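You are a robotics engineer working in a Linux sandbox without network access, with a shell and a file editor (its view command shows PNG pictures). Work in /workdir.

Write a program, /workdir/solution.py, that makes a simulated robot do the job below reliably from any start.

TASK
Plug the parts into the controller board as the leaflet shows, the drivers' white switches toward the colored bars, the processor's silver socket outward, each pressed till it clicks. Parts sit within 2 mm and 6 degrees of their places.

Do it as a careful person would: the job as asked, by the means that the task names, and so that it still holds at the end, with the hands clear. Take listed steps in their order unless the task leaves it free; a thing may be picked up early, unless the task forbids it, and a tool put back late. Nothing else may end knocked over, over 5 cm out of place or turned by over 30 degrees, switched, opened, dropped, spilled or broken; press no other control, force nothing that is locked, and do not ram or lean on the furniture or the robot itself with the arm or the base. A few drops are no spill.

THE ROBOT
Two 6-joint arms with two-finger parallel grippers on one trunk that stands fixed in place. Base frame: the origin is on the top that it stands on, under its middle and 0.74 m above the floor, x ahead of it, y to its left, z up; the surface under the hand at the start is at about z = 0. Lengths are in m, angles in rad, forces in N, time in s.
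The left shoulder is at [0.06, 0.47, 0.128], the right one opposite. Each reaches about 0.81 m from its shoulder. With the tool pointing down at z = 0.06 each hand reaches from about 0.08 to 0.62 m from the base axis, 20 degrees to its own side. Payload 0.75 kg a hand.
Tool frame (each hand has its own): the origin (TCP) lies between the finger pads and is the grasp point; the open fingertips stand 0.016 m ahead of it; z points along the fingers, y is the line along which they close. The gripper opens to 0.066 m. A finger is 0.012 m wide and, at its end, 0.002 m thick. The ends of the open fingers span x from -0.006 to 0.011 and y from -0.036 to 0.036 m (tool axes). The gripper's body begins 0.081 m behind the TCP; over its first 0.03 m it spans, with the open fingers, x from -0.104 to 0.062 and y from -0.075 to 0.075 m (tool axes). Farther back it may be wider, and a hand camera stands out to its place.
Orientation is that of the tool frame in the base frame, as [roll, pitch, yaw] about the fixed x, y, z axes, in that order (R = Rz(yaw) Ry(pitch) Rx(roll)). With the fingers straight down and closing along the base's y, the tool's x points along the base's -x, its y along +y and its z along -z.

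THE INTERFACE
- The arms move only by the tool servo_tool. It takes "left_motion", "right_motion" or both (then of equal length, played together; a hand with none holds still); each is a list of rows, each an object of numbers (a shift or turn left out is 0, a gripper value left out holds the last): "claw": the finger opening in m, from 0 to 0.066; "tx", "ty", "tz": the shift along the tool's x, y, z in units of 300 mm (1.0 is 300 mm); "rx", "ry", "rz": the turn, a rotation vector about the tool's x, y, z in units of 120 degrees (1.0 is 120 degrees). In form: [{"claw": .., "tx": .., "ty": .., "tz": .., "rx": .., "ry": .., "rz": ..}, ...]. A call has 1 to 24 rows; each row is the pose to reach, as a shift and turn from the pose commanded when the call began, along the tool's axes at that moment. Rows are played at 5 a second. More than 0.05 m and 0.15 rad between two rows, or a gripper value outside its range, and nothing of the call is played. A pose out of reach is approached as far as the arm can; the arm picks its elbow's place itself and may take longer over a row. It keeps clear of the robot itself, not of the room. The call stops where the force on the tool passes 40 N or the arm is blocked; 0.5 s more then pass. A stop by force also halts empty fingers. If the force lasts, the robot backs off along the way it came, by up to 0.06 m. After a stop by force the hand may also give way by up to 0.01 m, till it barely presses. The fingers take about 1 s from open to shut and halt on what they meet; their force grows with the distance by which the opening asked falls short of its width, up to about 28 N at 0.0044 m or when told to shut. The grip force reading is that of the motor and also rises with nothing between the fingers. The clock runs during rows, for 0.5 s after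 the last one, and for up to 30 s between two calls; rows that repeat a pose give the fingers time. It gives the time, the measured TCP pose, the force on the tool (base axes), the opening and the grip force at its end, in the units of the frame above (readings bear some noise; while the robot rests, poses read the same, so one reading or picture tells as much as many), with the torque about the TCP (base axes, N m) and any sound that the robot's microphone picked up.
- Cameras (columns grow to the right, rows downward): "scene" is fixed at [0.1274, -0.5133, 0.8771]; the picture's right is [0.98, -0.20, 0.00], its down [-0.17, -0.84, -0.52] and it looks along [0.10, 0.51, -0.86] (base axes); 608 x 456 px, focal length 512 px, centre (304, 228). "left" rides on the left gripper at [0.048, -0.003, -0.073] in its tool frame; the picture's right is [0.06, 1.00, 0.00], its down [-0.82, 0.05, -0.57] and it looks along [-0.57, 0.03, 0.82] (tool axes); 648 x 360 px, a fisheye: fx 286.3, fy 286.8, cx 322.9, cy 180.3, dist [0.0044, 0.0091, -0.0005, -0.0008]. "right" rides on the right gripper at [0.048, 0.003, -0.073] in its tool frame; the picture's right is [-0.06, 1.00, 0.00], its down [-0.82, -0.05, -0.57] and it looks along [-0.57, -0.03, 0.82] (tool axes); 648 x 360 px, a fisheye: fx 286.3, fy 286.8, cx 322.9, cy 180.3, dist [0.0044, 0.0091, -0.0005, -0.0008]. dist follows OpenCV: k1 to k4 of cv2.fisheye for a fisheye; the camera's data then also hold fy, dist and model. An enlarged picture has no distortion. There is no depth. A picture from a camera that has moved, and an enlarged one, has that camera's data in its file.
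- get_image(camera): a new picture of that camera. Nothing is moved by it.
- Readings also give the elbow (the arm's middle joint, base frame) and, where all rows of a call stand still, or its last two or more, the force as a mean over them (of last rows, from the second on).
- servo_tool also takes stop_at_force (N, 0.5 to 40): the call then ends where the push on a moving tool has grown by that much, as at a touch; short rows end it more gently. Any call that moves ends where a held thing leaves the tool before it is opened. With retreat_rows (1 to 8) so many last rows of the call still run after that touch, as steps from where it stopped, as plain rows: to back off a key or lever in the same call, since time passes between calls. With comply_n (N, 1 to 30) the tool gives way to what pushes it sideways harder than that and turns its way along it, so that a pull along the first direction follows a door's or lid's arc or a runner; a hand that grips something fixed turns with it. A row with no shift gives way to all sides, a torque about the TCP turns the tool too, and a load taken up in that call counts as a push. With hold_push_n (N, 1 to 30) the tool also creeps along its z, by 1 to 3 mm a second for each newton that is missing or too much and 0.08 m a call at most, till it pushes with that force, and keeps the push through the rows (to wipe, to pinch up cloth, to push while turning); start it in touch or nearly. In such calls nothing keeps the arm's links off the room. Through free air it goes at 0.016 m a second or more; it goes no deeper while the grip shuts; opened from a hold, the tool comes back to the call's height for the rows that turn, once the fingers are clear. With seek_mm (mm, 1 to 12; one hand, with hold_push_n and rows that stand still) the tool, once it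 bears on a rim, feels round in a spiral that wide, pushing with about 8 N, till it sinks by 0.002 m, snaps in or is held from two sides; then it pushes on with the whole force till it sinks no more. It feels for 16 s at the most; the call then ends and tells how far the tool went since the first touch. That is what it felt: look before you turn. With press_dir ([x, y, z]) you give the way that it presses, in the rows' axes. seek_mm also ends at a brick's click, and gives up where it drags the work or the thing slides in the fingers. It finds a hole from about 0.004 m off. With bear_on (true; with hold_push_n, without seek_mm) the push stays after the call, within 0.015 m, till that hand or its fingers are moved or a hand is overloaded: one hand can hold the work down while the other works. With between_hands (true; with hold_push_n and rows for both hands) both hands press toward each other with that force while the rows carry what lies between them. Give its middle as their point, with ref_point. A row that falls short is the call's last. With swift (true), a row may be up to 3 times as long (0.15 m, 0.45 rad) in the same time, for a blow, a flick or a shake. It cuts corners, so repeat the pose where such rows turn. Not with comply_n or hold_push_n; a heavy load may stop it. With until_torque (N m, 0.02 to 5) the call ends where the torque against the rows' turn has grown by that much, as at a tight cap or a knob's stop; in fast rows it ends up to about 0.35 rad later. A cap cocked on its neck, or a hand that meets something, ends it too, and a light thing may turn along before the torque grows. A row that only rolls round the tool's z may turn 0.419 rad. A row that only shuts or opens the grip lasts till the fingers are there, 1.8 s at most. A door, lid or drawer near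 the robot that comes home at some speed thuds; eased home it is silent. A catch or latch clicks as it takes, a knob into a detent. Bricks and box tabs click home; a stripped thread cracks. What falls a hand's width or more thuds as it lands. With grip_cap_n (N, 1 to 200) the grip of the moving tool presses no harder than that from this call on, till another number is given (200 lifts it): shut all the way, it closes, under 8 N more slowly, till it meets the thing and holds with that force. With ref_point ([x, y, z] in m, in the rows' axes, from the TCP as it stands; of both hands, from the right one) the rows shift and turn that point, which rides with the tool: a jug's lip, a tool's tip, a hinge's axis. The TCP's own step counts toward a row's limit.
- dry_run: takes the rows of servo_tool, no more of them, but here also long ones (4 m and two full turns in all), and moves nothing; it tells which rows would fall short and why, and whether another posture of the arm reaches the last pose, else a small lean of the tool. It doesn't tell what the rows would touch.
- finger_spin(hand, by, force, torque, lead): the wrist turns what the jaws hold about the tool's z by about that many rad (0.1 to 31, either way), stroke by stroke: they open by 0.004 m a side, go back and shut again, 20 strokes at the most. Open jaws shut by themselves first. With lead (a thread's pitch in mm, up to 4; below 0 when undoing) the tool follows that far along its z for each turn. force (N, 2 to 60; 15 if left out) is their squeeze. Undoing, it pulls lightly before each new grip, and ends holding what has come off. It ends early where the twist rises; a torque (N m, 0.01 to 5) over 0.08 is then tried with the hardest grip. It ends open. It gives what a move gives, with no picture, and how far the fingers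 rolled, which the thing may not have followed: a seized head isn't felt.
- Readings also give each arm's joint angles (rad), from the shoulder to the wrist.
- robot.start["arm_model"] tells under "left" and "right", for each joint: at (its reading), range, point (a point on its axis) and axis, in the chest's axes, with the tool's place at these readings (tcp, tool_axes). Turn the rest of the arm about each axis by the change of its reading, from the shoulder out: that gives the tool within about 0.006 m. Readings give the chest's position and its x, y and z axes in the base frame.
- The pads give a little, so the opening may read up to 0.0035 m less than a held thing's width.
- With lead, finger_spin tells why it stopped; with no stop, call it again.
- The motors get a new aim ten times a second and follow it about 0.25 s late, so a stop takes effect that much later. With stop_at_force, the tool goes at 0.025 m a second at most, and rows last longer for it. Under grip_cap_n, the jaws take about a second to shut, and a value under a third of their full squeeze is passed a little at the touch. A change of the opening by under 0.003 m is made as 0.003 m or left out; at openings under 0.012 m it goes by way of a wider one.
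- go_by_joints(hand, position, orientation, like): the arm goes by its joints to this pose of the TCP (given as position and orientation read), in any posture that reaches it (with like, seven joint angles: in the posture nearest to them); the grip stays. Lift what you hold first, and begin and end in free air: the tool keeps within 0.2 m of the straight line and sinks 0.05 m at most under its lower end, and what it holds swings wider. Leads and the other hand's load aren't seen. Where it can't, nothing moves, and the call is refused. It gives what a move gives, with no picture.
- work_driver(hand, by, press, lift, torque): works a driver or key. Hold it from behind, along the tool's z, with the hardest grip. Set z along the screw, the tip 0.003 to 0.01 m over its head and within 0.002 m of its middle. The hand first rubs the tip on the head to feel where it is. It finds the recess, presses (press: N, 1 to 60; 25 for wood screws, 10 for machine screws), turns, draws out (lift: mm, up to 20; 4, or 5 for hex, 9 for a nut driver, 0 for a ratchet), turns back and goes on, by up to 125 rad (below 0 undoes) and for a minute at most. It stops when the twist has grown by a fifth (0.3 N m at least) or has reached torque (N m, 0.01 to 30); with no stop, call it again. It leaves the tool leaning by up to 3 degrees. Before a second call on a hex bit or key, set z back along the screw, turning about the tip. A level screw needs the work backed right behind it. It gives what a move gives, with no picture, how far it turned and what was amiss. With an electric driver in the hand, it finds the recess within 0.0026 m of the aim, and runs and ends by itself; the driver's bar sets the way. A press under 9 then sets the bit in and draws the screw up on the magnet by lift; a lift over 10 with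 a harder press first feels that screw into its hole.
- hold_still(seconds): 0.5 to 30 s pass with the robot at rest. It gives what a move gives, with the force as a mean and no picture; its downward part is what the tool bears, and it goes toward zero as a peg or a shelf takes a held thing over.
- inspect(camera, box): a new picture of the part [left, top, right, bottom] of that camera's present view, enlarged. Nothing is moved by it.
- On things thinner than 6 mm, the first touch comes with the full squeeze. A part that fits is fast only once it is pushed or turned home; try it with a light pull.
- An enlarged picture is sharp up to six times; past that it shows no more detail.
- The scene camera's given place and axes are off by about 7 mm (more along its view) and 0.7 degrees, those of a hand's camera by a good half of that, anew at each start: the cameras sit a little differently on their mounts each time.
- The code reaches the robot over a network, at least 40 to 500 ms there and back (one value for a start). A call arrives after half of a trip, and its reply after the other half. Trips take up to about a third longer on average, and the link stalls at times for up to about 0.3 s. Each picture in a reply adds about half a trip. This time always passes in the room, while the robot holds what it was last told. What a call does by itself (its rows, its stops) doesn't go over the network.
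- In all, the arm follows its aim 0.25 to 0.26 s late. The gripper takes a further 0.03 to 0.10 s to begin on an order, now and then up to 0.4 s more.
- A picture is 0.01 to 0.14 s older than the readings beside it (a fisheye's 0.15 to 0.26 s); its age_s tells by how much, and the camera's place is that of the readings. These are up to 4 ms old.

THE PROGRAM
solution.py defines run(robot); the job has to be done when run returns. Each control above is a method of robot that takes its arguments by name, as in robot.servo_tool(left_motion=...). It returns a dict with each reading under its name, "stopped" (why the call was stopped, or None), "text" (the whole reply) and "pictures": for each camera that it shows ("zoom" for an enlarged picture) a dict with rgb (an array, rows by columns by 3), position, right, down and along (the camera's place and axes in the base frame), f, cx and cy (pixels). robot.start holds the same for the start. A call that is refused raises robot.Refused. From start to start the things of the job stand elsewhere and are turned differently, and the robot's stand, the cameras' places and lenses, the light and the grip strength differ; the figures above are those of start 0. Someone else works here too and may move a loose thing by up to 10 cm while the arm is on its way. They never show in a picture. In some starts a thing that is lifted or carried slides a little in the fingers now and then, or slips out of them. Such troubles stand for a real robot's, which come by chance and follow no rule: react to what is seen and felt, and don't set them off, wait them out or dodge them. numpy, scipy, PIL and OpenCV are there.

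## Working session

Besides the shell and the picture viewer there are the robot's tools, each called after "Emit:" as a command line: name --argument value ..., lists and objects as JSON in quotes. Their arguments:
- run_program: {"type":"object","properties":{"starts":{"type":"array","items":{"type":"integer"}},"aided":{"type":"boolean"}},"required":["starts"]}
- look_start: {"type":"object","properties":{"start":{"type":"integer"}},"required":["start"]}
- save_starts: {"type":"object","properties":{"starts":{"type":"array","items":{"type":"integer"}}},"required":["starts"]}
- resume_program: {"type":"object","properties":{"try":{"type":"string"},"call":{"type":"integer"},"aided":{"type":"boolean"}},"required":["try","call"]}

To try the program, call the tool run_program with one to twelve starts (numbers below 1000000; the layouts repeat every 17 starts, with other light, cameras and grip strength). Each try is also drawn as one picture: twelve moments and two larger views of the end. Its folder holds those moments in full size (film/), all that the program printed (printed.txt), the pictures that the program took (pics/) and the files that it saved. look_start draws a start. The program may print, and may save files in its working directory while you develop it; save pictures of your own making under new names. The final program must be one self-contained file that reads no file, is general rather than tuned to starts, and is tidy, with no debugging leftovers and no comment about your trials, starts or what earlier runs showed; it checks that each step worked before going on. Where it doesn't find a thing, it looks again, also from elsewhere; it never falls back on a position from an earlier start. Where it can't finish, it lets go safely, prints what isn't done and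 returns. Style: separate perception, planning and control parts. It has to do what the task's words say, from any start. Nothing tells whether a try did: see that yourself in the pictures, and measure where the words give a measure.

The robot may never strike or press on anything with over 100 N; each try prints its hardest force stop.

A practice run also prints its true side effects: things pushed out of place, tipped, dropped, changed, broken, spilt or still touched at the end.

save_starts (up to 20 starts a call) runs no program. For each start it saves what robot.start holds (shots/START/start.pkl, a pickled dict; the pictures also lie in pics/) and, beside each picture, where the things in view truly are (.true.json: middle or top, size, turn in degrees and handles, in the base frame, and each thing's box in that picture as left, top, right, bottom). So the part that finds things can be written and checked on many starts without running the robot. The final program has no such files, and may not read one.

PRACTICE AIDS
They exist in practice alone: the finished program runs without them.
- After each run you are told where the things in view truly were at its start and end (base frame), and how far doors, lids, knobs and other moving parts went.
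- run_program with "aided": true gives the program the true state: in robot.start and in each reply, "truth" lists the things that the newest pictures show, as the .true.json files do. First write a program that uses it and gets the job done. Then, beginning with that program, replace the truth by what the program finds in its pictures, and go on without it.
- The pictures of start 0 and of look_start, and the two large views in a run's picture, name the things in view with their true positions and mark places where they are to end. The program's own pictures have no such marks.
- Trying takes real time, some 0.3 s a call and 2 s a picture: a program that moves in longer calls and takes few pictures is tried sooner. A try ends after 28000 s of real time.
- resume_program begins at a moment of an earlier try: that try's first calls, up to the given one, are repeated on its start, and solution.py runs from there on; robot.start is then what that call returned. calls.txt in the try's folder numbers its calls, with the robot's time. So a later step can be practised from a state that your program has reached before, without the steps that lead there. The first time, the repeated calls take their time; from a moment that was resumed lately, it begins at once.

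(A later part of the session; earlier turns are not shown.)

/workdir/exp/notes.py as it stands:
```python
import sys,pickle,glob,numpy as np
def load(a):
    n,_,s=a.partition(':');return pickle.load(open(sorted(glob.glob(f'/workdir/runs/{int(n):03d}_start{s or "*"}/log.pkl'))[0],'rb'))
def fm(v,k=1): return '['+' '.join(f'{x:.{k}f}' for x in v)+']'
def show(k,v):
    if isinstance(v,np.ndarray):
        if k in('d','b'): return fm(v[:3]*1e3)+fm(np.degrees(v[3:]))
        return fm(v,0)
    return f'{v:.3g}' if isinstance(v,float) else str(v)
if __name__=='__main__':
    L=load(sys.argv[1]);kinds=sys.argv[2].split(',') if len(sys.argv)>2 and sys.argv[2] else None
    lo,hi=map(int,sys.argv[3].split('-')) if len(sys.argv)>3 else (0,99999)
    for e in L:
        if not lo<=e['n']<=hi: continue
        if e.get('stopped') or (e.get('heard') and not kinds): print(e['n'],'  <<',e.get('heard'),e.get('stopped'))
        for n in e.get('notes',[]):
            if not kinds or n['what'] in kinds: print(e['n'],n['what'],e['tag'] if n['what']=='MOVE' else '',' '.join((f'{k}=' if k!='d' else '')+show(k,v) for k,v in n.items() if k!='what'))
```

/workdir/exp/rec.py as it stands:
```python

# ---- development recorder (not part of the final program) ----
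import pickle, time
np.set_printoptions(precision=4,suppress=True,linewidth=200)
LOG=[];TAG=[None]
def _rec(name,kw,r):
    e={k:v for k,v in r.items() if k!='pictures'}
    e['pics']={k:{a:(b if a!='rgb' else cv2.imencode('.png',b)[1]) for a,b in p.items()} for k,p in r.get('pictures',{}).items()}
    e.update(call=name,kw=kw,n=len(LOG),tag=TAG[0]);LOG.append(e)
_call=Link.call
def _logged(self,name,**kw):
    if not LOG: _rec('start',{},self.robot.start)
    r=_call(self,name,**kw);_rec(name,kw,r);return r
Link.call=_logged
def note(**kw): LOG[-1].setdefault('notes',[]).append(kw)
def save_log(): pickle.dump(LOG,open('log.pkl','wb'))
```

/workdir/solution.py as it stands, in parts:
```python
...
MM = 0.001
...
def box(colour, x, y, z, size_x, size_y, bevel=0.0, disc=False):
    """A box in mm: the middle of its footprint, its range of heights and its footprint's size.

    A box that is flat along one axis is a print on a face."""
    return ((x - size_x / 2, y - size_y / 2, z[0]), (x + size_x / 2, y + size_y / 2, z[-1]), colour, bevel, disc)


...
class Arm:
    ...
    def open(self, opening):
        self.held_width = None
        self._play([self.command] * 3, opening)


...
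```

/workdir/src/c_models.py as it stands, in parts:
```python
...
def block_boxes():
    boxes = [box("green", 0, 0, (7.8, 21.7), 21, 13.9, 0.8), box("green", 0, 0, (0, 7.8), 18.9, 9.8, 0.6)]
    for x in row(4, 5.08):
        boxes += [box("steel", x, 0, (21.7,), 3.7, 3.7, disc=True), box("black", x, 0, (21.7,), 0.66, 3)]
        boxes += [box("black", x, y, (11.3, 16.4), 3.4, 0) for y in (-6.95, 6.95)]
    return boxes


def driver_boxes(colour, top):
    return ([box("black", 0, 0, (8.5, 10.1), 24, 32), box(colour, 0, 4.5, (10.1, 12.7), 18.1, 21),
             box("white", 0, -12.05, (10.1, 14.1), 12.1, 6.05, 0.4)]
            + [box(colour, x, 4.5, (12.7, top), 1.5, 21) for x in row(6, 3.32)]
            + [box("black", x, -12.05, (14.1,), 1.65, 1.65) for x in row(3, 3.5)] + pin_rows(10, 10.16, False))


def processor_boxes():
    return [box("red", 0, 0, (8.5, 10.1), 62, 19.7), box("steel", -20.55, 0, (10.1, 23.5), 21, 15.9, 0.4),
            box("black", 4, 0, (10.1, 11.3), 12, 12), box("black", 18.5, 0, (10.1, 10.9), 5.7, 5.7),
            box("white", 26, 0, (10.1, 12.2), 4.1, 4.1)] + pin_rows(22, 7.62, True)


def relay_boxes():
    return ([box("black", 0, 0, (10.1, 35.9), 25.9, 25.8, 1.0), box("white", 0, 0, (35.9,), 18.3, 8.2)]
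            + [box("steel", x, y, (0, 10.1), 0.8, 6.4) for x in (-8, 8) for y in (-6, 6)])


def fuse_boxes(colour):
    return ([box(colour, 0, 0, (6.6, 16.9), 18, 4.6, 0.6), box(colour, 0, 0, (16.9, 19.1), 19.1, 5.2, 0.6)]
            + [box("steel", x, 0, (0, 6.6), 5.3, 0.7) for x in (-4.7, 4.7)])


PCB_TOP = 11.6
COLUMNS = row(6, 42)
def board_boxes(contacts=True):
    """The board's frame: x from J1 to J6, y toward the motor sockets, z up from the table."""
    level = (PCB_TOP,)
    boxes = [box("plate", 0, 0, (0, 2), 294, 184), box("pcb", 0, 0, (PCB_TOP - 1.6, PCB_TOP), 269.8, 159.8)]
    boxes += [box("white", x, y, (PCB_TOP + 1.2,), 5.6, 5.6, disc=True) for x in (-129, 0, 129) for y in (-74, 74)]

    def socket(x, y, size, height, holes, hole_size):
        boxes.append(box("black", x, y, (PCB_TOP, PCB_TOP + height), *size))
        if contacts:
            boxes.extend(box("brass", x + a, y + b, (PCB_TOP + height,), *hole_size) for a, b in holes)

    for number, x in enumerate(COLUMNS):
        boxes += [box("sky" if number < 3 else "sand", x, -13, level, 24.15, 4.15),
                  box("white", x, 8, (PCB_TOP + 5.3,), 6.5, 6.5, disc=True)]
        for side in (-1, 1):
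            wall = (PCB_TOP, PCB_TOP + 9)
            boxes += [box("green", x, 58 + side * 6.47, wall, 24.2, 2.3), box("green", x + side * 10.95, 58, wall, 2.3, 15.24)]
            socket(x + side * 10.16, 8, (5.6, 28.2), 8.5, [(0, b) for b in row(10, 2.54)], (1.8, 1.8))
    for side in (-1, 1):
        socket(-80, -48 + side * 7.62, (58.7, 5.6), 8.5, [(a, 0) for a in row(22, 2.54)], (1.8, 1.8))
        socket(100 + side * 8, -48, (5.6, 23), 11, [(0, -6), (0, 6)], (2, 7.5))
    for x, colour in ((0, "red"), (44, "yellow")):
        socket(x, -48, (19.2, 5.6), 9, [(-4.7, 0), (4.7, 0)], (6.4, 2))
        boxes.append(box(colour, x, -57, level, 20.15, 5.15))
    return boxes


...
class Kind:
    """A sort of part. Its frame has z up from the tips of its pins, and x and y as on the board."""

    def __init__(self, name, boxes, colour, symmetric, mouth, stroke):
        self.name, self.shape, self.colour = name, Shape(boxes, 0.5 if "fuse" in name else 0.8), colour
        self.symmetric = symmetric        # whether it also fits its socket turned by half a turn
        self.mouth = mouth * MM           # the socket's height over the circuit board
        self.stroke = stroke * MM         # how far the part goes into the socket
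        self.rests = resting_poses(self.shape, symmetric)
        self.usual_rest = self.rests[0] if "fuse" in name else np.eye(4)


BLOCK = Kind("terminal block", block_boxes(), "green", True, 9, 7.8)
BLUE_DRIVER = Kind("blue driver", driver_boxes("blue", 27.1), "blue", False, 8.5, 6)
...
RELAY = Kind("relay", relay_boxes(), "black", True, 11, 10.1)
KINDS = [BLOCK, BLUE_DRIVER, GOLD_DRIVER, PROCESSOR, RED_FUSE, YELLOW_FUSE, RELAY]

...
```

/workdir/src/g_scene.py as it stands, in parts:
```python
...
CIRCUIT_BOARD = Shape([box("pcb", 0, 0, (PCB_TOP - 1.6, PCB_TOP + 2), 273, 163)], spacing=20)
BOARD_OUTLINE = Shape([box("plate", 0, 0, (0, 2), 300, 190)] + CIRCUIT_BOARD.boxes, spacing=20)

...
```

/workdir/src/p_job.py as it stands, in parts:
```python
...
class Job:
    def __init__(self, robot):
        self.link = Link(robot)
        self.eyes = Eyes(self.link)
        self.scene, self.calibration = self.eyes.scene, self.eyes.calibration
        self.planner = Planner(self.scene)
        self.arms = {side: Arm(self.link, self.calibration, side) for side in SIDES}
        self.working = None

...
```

```bash
cd /workdir && mkdir -p old && cp src/p_job.py old/p_job_v1.py && python - <<'EOF'
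import re
def sub(path, a, b, count=1):
    s=open(path).read(); assert a in s, (path,a); open(path,'w').write(s.replace(a,b) if count==0 else s.replace(a,b,count))
c='src/c_models.py'
sub(c,'PCB_TOP = 11.6','PLATE_TOP, PCB_TOP = 3, 12.6')
sub(c,'box("plate", 0, 0, (0, 2), 294, 184)','box("plate", 0, 0, (0, PLATE_TOP), 294, 184)')
sub('src/g_scene.py','box("plate", 0, 0, (0, 2), 300, 190)','box("plate", 0, 0, (0, PLATE_TOP), 300, 190)')
sub(c,'''    def __init__(self, name, boxes, colour, symmetric, mouth, stroke):''','''    def __init__(self, name, boxes, colour, symmetric, mouth, stroke, crown):''')
sub(c,'''        self.rests = resting_poses''','''        self.crown = np.array(crown) * MM  # where a fingertip presses it home
        self.rests = resting_poses''')
s=open(c).read()
i=s.index('BLOCK = Kind(');j=s.index('KINDS = [')
s=s[:i]+'''BLOCK = Kind("terminal block", block_boxes(), "green", True, 9, 7, (0, 0, 21.7))
BLUE_DRIVER = Kind("blue driver", driver_boxes("blue", 27.1), "blue", False, 8.5, 6, (0, 1, 27.1))
GOLD_DRIVER = Kind("gold driver", driver_boxes("gold", 22.1), "gold", False, 8.5, 6, (0, 1, 22.1))
PROCESSOR = Kind("processor", processor_boxes(), "red", False, 8.5, 6, (3, 0, 11.3))
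RED_FUSE = Kind("red fuse", fuse_boxes("red"), "red", True, 9, 6, (0, 0, 19.1))
YELLOW_FUSE = Kind("yellow fuse", fuse_boxes("yellow"), "yellow", True, 9, 6, (0, 0, 19.1))
RELAY = Kind("relay", relay_boxes(), "black", True, 11, 9.5, (0, 0, 35.9))
'''+s[j:]
open(c,'w').write(s)
EOF
cat > mk.sh <<'EOF'
#!/bin/bash
# mk.sh exp/eN.py : experiment build ; mk.sh : final build (lines marked DEV are left out)
cd /workdir
if [ -z "$1" ]; then cat src/*.py | grep -v '# DEV$' > solution.py; else cat src/*.py exp/rec.py "$@" > solution.py; fi
python -m py_compile solution.py && wc -l solution.py
EOF
python exp/notes.py 18 '' 0-400 | grep -v '^[0-9]* dab' | cut -c1-170 | head -120
```

```text
40 survey  n=16
40 MOVE None kind=red fuse side=left at=[138 -36 2] w=18 tilt=50
43 pick  kind=red fuse sup=0.97 [-1.9 -0.0 -1.2][0.0 -0.7 0.1]
45 down  [1.5 0.9 -4.5][0.3 -0.3 -0.3]
46 down  [0.3 0.7 -1.5][0.2 -0.0 0.0]
48 atgrip  [-0.5 0.3 -0.1][0.0 0.0 -0.2] bias=[-1 8 1 -6 -1 -1]
52 held  sup=0.861 [-0.1 -0.2 -1.1][0.1 0.8 0.2] bsup=0.861 width=0.018 b=[-0.3 -0.6 0.2][-0.1 0.1 -0.1]
53 h8  [0.2 -1.9 6.5][-0.3 -0.2 0.0] f=[-0 -1 4]
54 h5  [-1.0 -1.8 3.3][-0.4 0.3 -0.1] f=[-1 2 2]
55 h4  [-1.0 -0.1 3.3][-0.2 0.2 0.3] f=[-1 8 1]
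55 radial  r=[90 43 -0]
56 held  sup=0.823 [0.0 0.0 0.0][-0.1 0.0 -0.1] bsup=0.844 width=0.018 b=[-0.2 -0.5 0.2][-0.1 0.1 -0.0]
56 look  [-1.2 0.0 3.1][-0.1 0.1 0.2] f=[-1 8 1]
66 held  sup=0.859 [0.3 -0.0 0.4][0.2 1.4 -0.0] bsup=0.846 width=0.018 b=[-0.0 -0.2 0.1][-0.0 0.1 -0.1]
66 look  [-2.4 -0.0 4.7][1.2 0.3 0.4] f=[1 -7 -4]
76 held  sup=0.847 [0.0 -0.0 0.5][-0.0 0.8 -0.0] bsup=0.847 width=0.018 b=[-0.0 -0.2 -0.1][-0.0 0.1 0.0]
76 look  [-2.9 0.7 3.9][2.2 0.6 0.4] f=[0 -11 -4]
86 held  sup=0.837 [-1.8 1.2 3.2][-4.4 -1.3 -2.2] bsup=0.848 width=0.018 b=[-0.1 -0.0 -0.1][-0.0 0.1 -0.0]
86 look  [-1.2 1.8 -0.6][0.4 -4.1 -1.2] f=[2 -7 -5]
88 push6  [0.4 1.7 -5.3][-0.5 -0.7 0.1] f=[-1 7 8]
89   << snap None
89 push12  [0.3 1.6 -9.9][-0.8 -0.5 0.3] f=[-0 4 12]
93 MOVE 10 A kind=yellow fuse side=left at=[237 229 2] w=18 tilt=40
96 pick  kind=yellow fuse sup=0.934 [-0.1 0.4 -0.9][-0.7 -0.6 -0.0]
98 down  [0.5 0.5 -0.9][0.1 0.0 0.0]
99 down  [0.0 0.4 -0.8][0.1 -0.1 -0.1]
100 atgrip  [0.4 0.2 0.0][-0.1 -0.1 -0.1] bias=[0 10 -0 2 2 -0]
104 held  sup=0.801 [-0.7 0.0 1.6][-0.4 0.2 0.3] bsup=0.851 width=0.018 b=[-0.0 -0.0 -0.0][-0.0 0.2 -0.0]
105 h8  [-1.4 -0.4 6.9][-0.2 0.1 0.0] f=[1 -1 1]
106 h5  [0.6 0.4 5.5][0.0 -0.2 0.1] f=[-1 6 2]
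107 h4  [-1.0 -0.2 3.4][-0.1 -0.0 0.3] f=[-0 3 2]
107 radial  r=[92 40 0]
108 held  sup=0.818 [-0.1 0.0 0.2][-0.1 -0.1 -0.1] bsup=0.86 width=0.018 b=[-0.0 -0.3 0.1][-0.0 0.2 -0.1]
108 look  [-1.2 -0.2 3.1][-0.2 -0.1 0.3] f=[-0 3 2]
118 held  sup=0.774 [0.3 -0.5 -0.1][2.2 0.1 -0.3] bsup=0.867 width=0.018 b=[-0.1 -0.2 0.2][-0.0 0.1 -0.0]
118 look  [-1.7 -0.5 3.7][-0.4 1.2 2.2] f=[3 -12 -2]
128 held  sup=0.886 [0.9 -0.1 0.0][0.1 2.8 0.2] bsup=0.859 width=0.018 b=[-0.2 -0.1 0.1][0.0 0.2 -0.0]
128 look  [-0.8 -0.1 4.7][2.6 1.3 1.7] f=[2 -12 -2]
138 held  sup=0.88 [0.3 -0.0 0.1][0.0 0.9 0.1] bsup=0.851 width=0.018 b=[0.0 0.1 -0.0][0.0 0.2 -0.0]
138 look  [-1.9 -0.1 3.2][3.5 1.9 1.7] f=[1 -8 -3]
148 held  sup=0.868 [0.1 0.0 0.1][-0.2 0.2 -0.0] bsup=0.862 width=0.018 b=[-0.1 -0.2 0.0][-0.0 0.2 0.0]
148 look  [-2.5 -0.3 4.6][3.9 1.9 1.5] f=[1 -10 -3]
156 MOVE 20 A kind=blue driver side=left at=[106 66 14] w=18.1 tilt=1.21e-06
159 pick  kind=blue driver sup=0.837 [-0.0 -0.0 -0.5][0.1 -0.2 0.0]
161 down  [0.8 0.3 0.6][0.0 -0.2 0.0]
162 down  [0.9 0.2 0.5][0.2 -0.1 0.1]
163 atgrip  [0.6 0.4 0.0][0.1 -0.2 0.0] bias=[-2 7 1 -2 1 0]
166 held  sup=0.831 [0.1 -0.0 0.1][-0.3 -0.4 -0.3] bsup=0.794 width=0.0168 b=[-0.2 0.1 -0.1][0.0 0.4 -0.1]
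167 h8  [0.6 -2.1 6.4][-0.2 0.2 -0.5] f=[-6 6 -0]
168 h5  [0.8 -1.0 4.4][-0.0 -0.1 0.4] f=[-0 -2 2]
169 h4  [-1.4 -1.3 2.5][-0.4 0.3 -0.1] f=[1 -1 1]
169 radial  r=[77 64 0]
170 held  sup=0.831 [0.0 -0.0 -0.1][0.0 0.0 -0.1] bsup=0.784 width=0.0168 b=[0.1 0.2 -0.4][0.0 0.2 -0.1]
170 look  [-1.2 -1.7 2.8][-0.6 0.3 -0.0] f=[1 -1 1]
180 held  sup=0.839 [-0.0 0.0 0.1][-0.1 -0.0 -0.0] bsup=0.778 width=0.0168 b=[0.1 0.3 -0.4][0.0 0.3 0.0]
180 look  [-0.9 -0.7 6.8][-0.3 -0.0 0.1] f=[6 -7 -1]
190 held  sup=0.833 [0.0 -0.0 -0.0][0.0 0.1 -0.0] bsup=0.786 width=0.0168 b=[-0.0 0.2 -0.4][-0.1 0.2 -0.1]
190 look  [-1.1 -1.2 5.8][-0.6 0.2 -0.1] f=[6 -8 -2]
200 held  sup=0.846 [0.0 -0.1 -0.1][0.2 0.0 -0.0] bsup=0.776 width=0.0168 b=[-0.1 0.1 -0.0][-0.0 0.3 -0.1]
200 look  [-0.6 -1.1 6.2][-0.3 -0.0 0.1] f=[6 -8 -2]
208 MOVE J1 kind=gold driver side=left at=[348 317 11] w=18.1 tilt=10
211 pick  kind=gold driver sup=0.873 [-0.1 -0.6 -1.5][0.3 -0.0 -0.5]
213 down  [-0.4 -1.4 2.2][-0.3 0.1 0.1]
214 down  [0.2 -0.0 0.4][-0.0 0.1 0.6]
215 atgrip  [-0.1 0.7 -0.1][0.1 0.1 -0.2] bias=[0 8 2 -1 -3 1]
218 held  sup=0.814 [-0.6 -0.1 1.7][-0.0 -0.7 0.2] bsup=0.802 width=0.0168 b=[-0.2 0.7 0.1][0.1 -0.0 0.0]
219 h8  [-1.1 0.5 4.5][-0.3 0.2 0.3] f=[-3 5 -1]
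220 h5  [0.2 0.2 3.4][0.1 0.1 0.1] f=[10 -19 0]
221 h4  [-0.3 -0.2 3.4][-0.0 0.2 -0.2] f=[5 -10 -2]
221 radial  r=[88 48 0]
222 held  sup=0.762 [-0.0 0.0 0.0][-0.0 -0.1 -0.0] bsup=0.795 width=0.0168 b=[-0.0 0.3 -0.2][-0.0 0.1 -0.0]
222 look  [-0.6 -0.4 3.7][0.1 0.3 -0.2] f=[5 -10 -2]
232 held  sup=0.773 [-0.1 -0.3 -0.1][0.9 -0.4 0.0] bsup=0.79 width=0.0168 b=[-0.1 0.4 -0.1][-0.0 0.1 -0.0]
232 look  [-0.2 -1.5 4.1][-0.6 1.0 -0.0] f=[8 -15 -1]
242 held  sup=0.769 [-0.1 -0.1 -0.1][0.2 -0.2 0.0] bsup=0.785 width=0.0168 b=[0.1 0.5 -0.2][0.0 0.1 0.0]
242 look  [-2.5 -1.7 5.5][-0.6 1.7 -0.1] f=[-2 1 -4]
252 held  sup=0.781 [0.0 0.1 -0.0][-0.4 0.1 -0.0] bsup=0.801 width=0.0168 b=[0.2 0.3 0.0][-0.0 0.0 -0.0]
252 look  [-1.0 -0.4 5.4][-0.4 1.1 0.2] f=[9 -18 0]
260 MOVE J5 kind=processor side=left at=[173 298 12] w=15.9 tilt=1.21e-06
264 pick  kind=processor sup=0.827 [3.2 -2.2 -0.4][-0.2 0.5 2.6]
266 down  [0.7 -0.9 1.2][-0.3 -0.4 0.1]
267 down  [0.6 -0.5 0.3][-0.1 -0.2 0.1]
268 atgrip  [0.4 -0.1 0.5][-0.0 -0.2 -0.1] bias=[3 10 3 -6 -1 4]
272 held  sup=0.864 [0.1 -0.1 0.1][-0.1 0.3 0.0] bsup=0.845 width=0.0147 b=[-0.3 -0.1 -0.3][-0.1 0.2 -0.0]
273 h8  [-0.5 -0.7 7.9][-0.4 -0.1 0.2] f=[0 -1 3]
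274 h5  [-0.9 0.2 5.5][-0.1 0.1 -0.3] f=[1 -0 3]
275 h4  [-0.4 -0.3 3.2][0.0 -0.1 0.3] f=[1 2 2]
275 radial  r=[84 54 0]
276 held  sup=0.858 [0.0 0.0 -0.0][0.0 -0.1 0.0] bsup=0.836 width=0.0147 b=[-0.0 -0.1 -0.1][-0.1 0.2 0.0]
276 look  [-0.5 -0.4 3.1][0.0 -0.2 0.2] f=[1 2 2]
286 held  sup=0.871 [-0.1 -0.1 -0.1][0.1 -0.2 0.0] bsup=0.838 width=0.0147 b=[-0.3 -0.1 -0.0][-0.1 0.2 -0.0]
286 look  [-1.0 -0.3 5.6][0.1 -0.1 -0.1] f=[4 -8 -2]
296 held  sup=0.865 [-0.1 -0.1 0.0][0.3 -0.1 0.1] bsup=0.83 width=0.0147 b=[-0.3 0.2 -0.3][-0.1 0.3 -0.0]
296 look  [-2.4 0.4 5.9][0.1 -0.0 -0.3] f=[5 -9 -1]
306 held  sup=0.857 [-0.1 0.0 0.0][-0.0 -0.1 0.0] bsup=0.841 width=0.0147 b=[-0.2 -0.1 -0.2][-0.1 0.1 -0.0]
306 look  [-3.4 -0.4 5.8][-0.1 0.0 -0.5] f=[2 -4 -3]
315 ftip  [-0.6 -0.0 11.6][0.1 0.2 -0.2]
316 ftip  [-0.1 -0.6 6.7][-0.3 -0.1 -0.2]
317 ftip  [0.2 -1.5 5.3][-0.6 -0.2 -0.1]
318 fpush  [0.2 -0.8 5.2][-0.4 -0.1 -0.1] f=[-2 1 6]
319 fpush  [-0.2 -0.9 4.8][-0.4 0.0 -0.1] f=[2 -3 11]
320 fpush  [-0.2 -0.8 3.4][-0.1 0.1 -0.1] f=[1 -3 18]
321   << snap None
321 fpush  [0.0 -1.0 0.3][-0.0 0.2 0.1] f=[2 -3 18]
325 MOVE the relay's socket kind=relay side=right at=[274 -226 18] w=25.9 tilt=1.21e-06
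327 pick  kind=relay sup=0.898 [1.9 -1.2 -2.1][-1.2 0.1 1.7]
329 down  [-0.9 -0.3 -2.6][-0.4 0.2 -0.3]
330 down  [-0.1 -0.1 -1.0][-0.3 0.1 0.2]
331 atgrip  [0.2 -0.0 0.6][-0.1 0.0 0.2] bias=[-3 8 1 3 -2 -7]
335 held  sup=0.717 [-0.0 0.1 -0.4][-0.3 1.5 -0.4] bsup=0.788 width=0.0248 b=[-0.5 -0.5 -0.6][-0.2 0.2 -0.0]
336 h8  [1.9 -0.5 5.9][-0.1 -0.4 0.2] f=[-6 -7 -2]
337 h5  [-0.6 -0.1 4.7][-0.1 0.0 0.0] f=[-4 -8 1]
338 h4  [-1.7 0.6 4.9][-0.0 0.4 -0.0] f=[5 8 -2]
338 radial  r=[-85 52 0]
339 held  sup=0.705 [-0.0 -0.1 0.0][0.1 0.0 0.0] bsup=0.757 width=0.0248 b=[-0.1 -0.3 -0.4][-0.1 0.2 -0.1]
339 look  [-1.7 0.4 4.9][0.1 0.4 0.1] f=[5 8 -2]
349 held  sup=0.698 [0.0 0.1 -0.1][-0.1 -0.0 0.0] bsup=0.769 width=0.0248 b=[-0.2 -0.4 -0.5][-0.1 0.2 -0.1]
349 look  [-0.4 0.1 7.1][-0.2 0.1 -0.0] f=[2 5 -3]
359 held  sup=0.684 [-0.0 0.0 -0.0][-0.0 -0.1 -0.0] bsup=0.76 width=0.0248 b=[-0.2 -0.2 -0.3][-0.1 0.1 -0.1]
359 look  [0.6 -1.1 5.6][-0.5 -0.1 -0.4] f=[0 2 -4]
```

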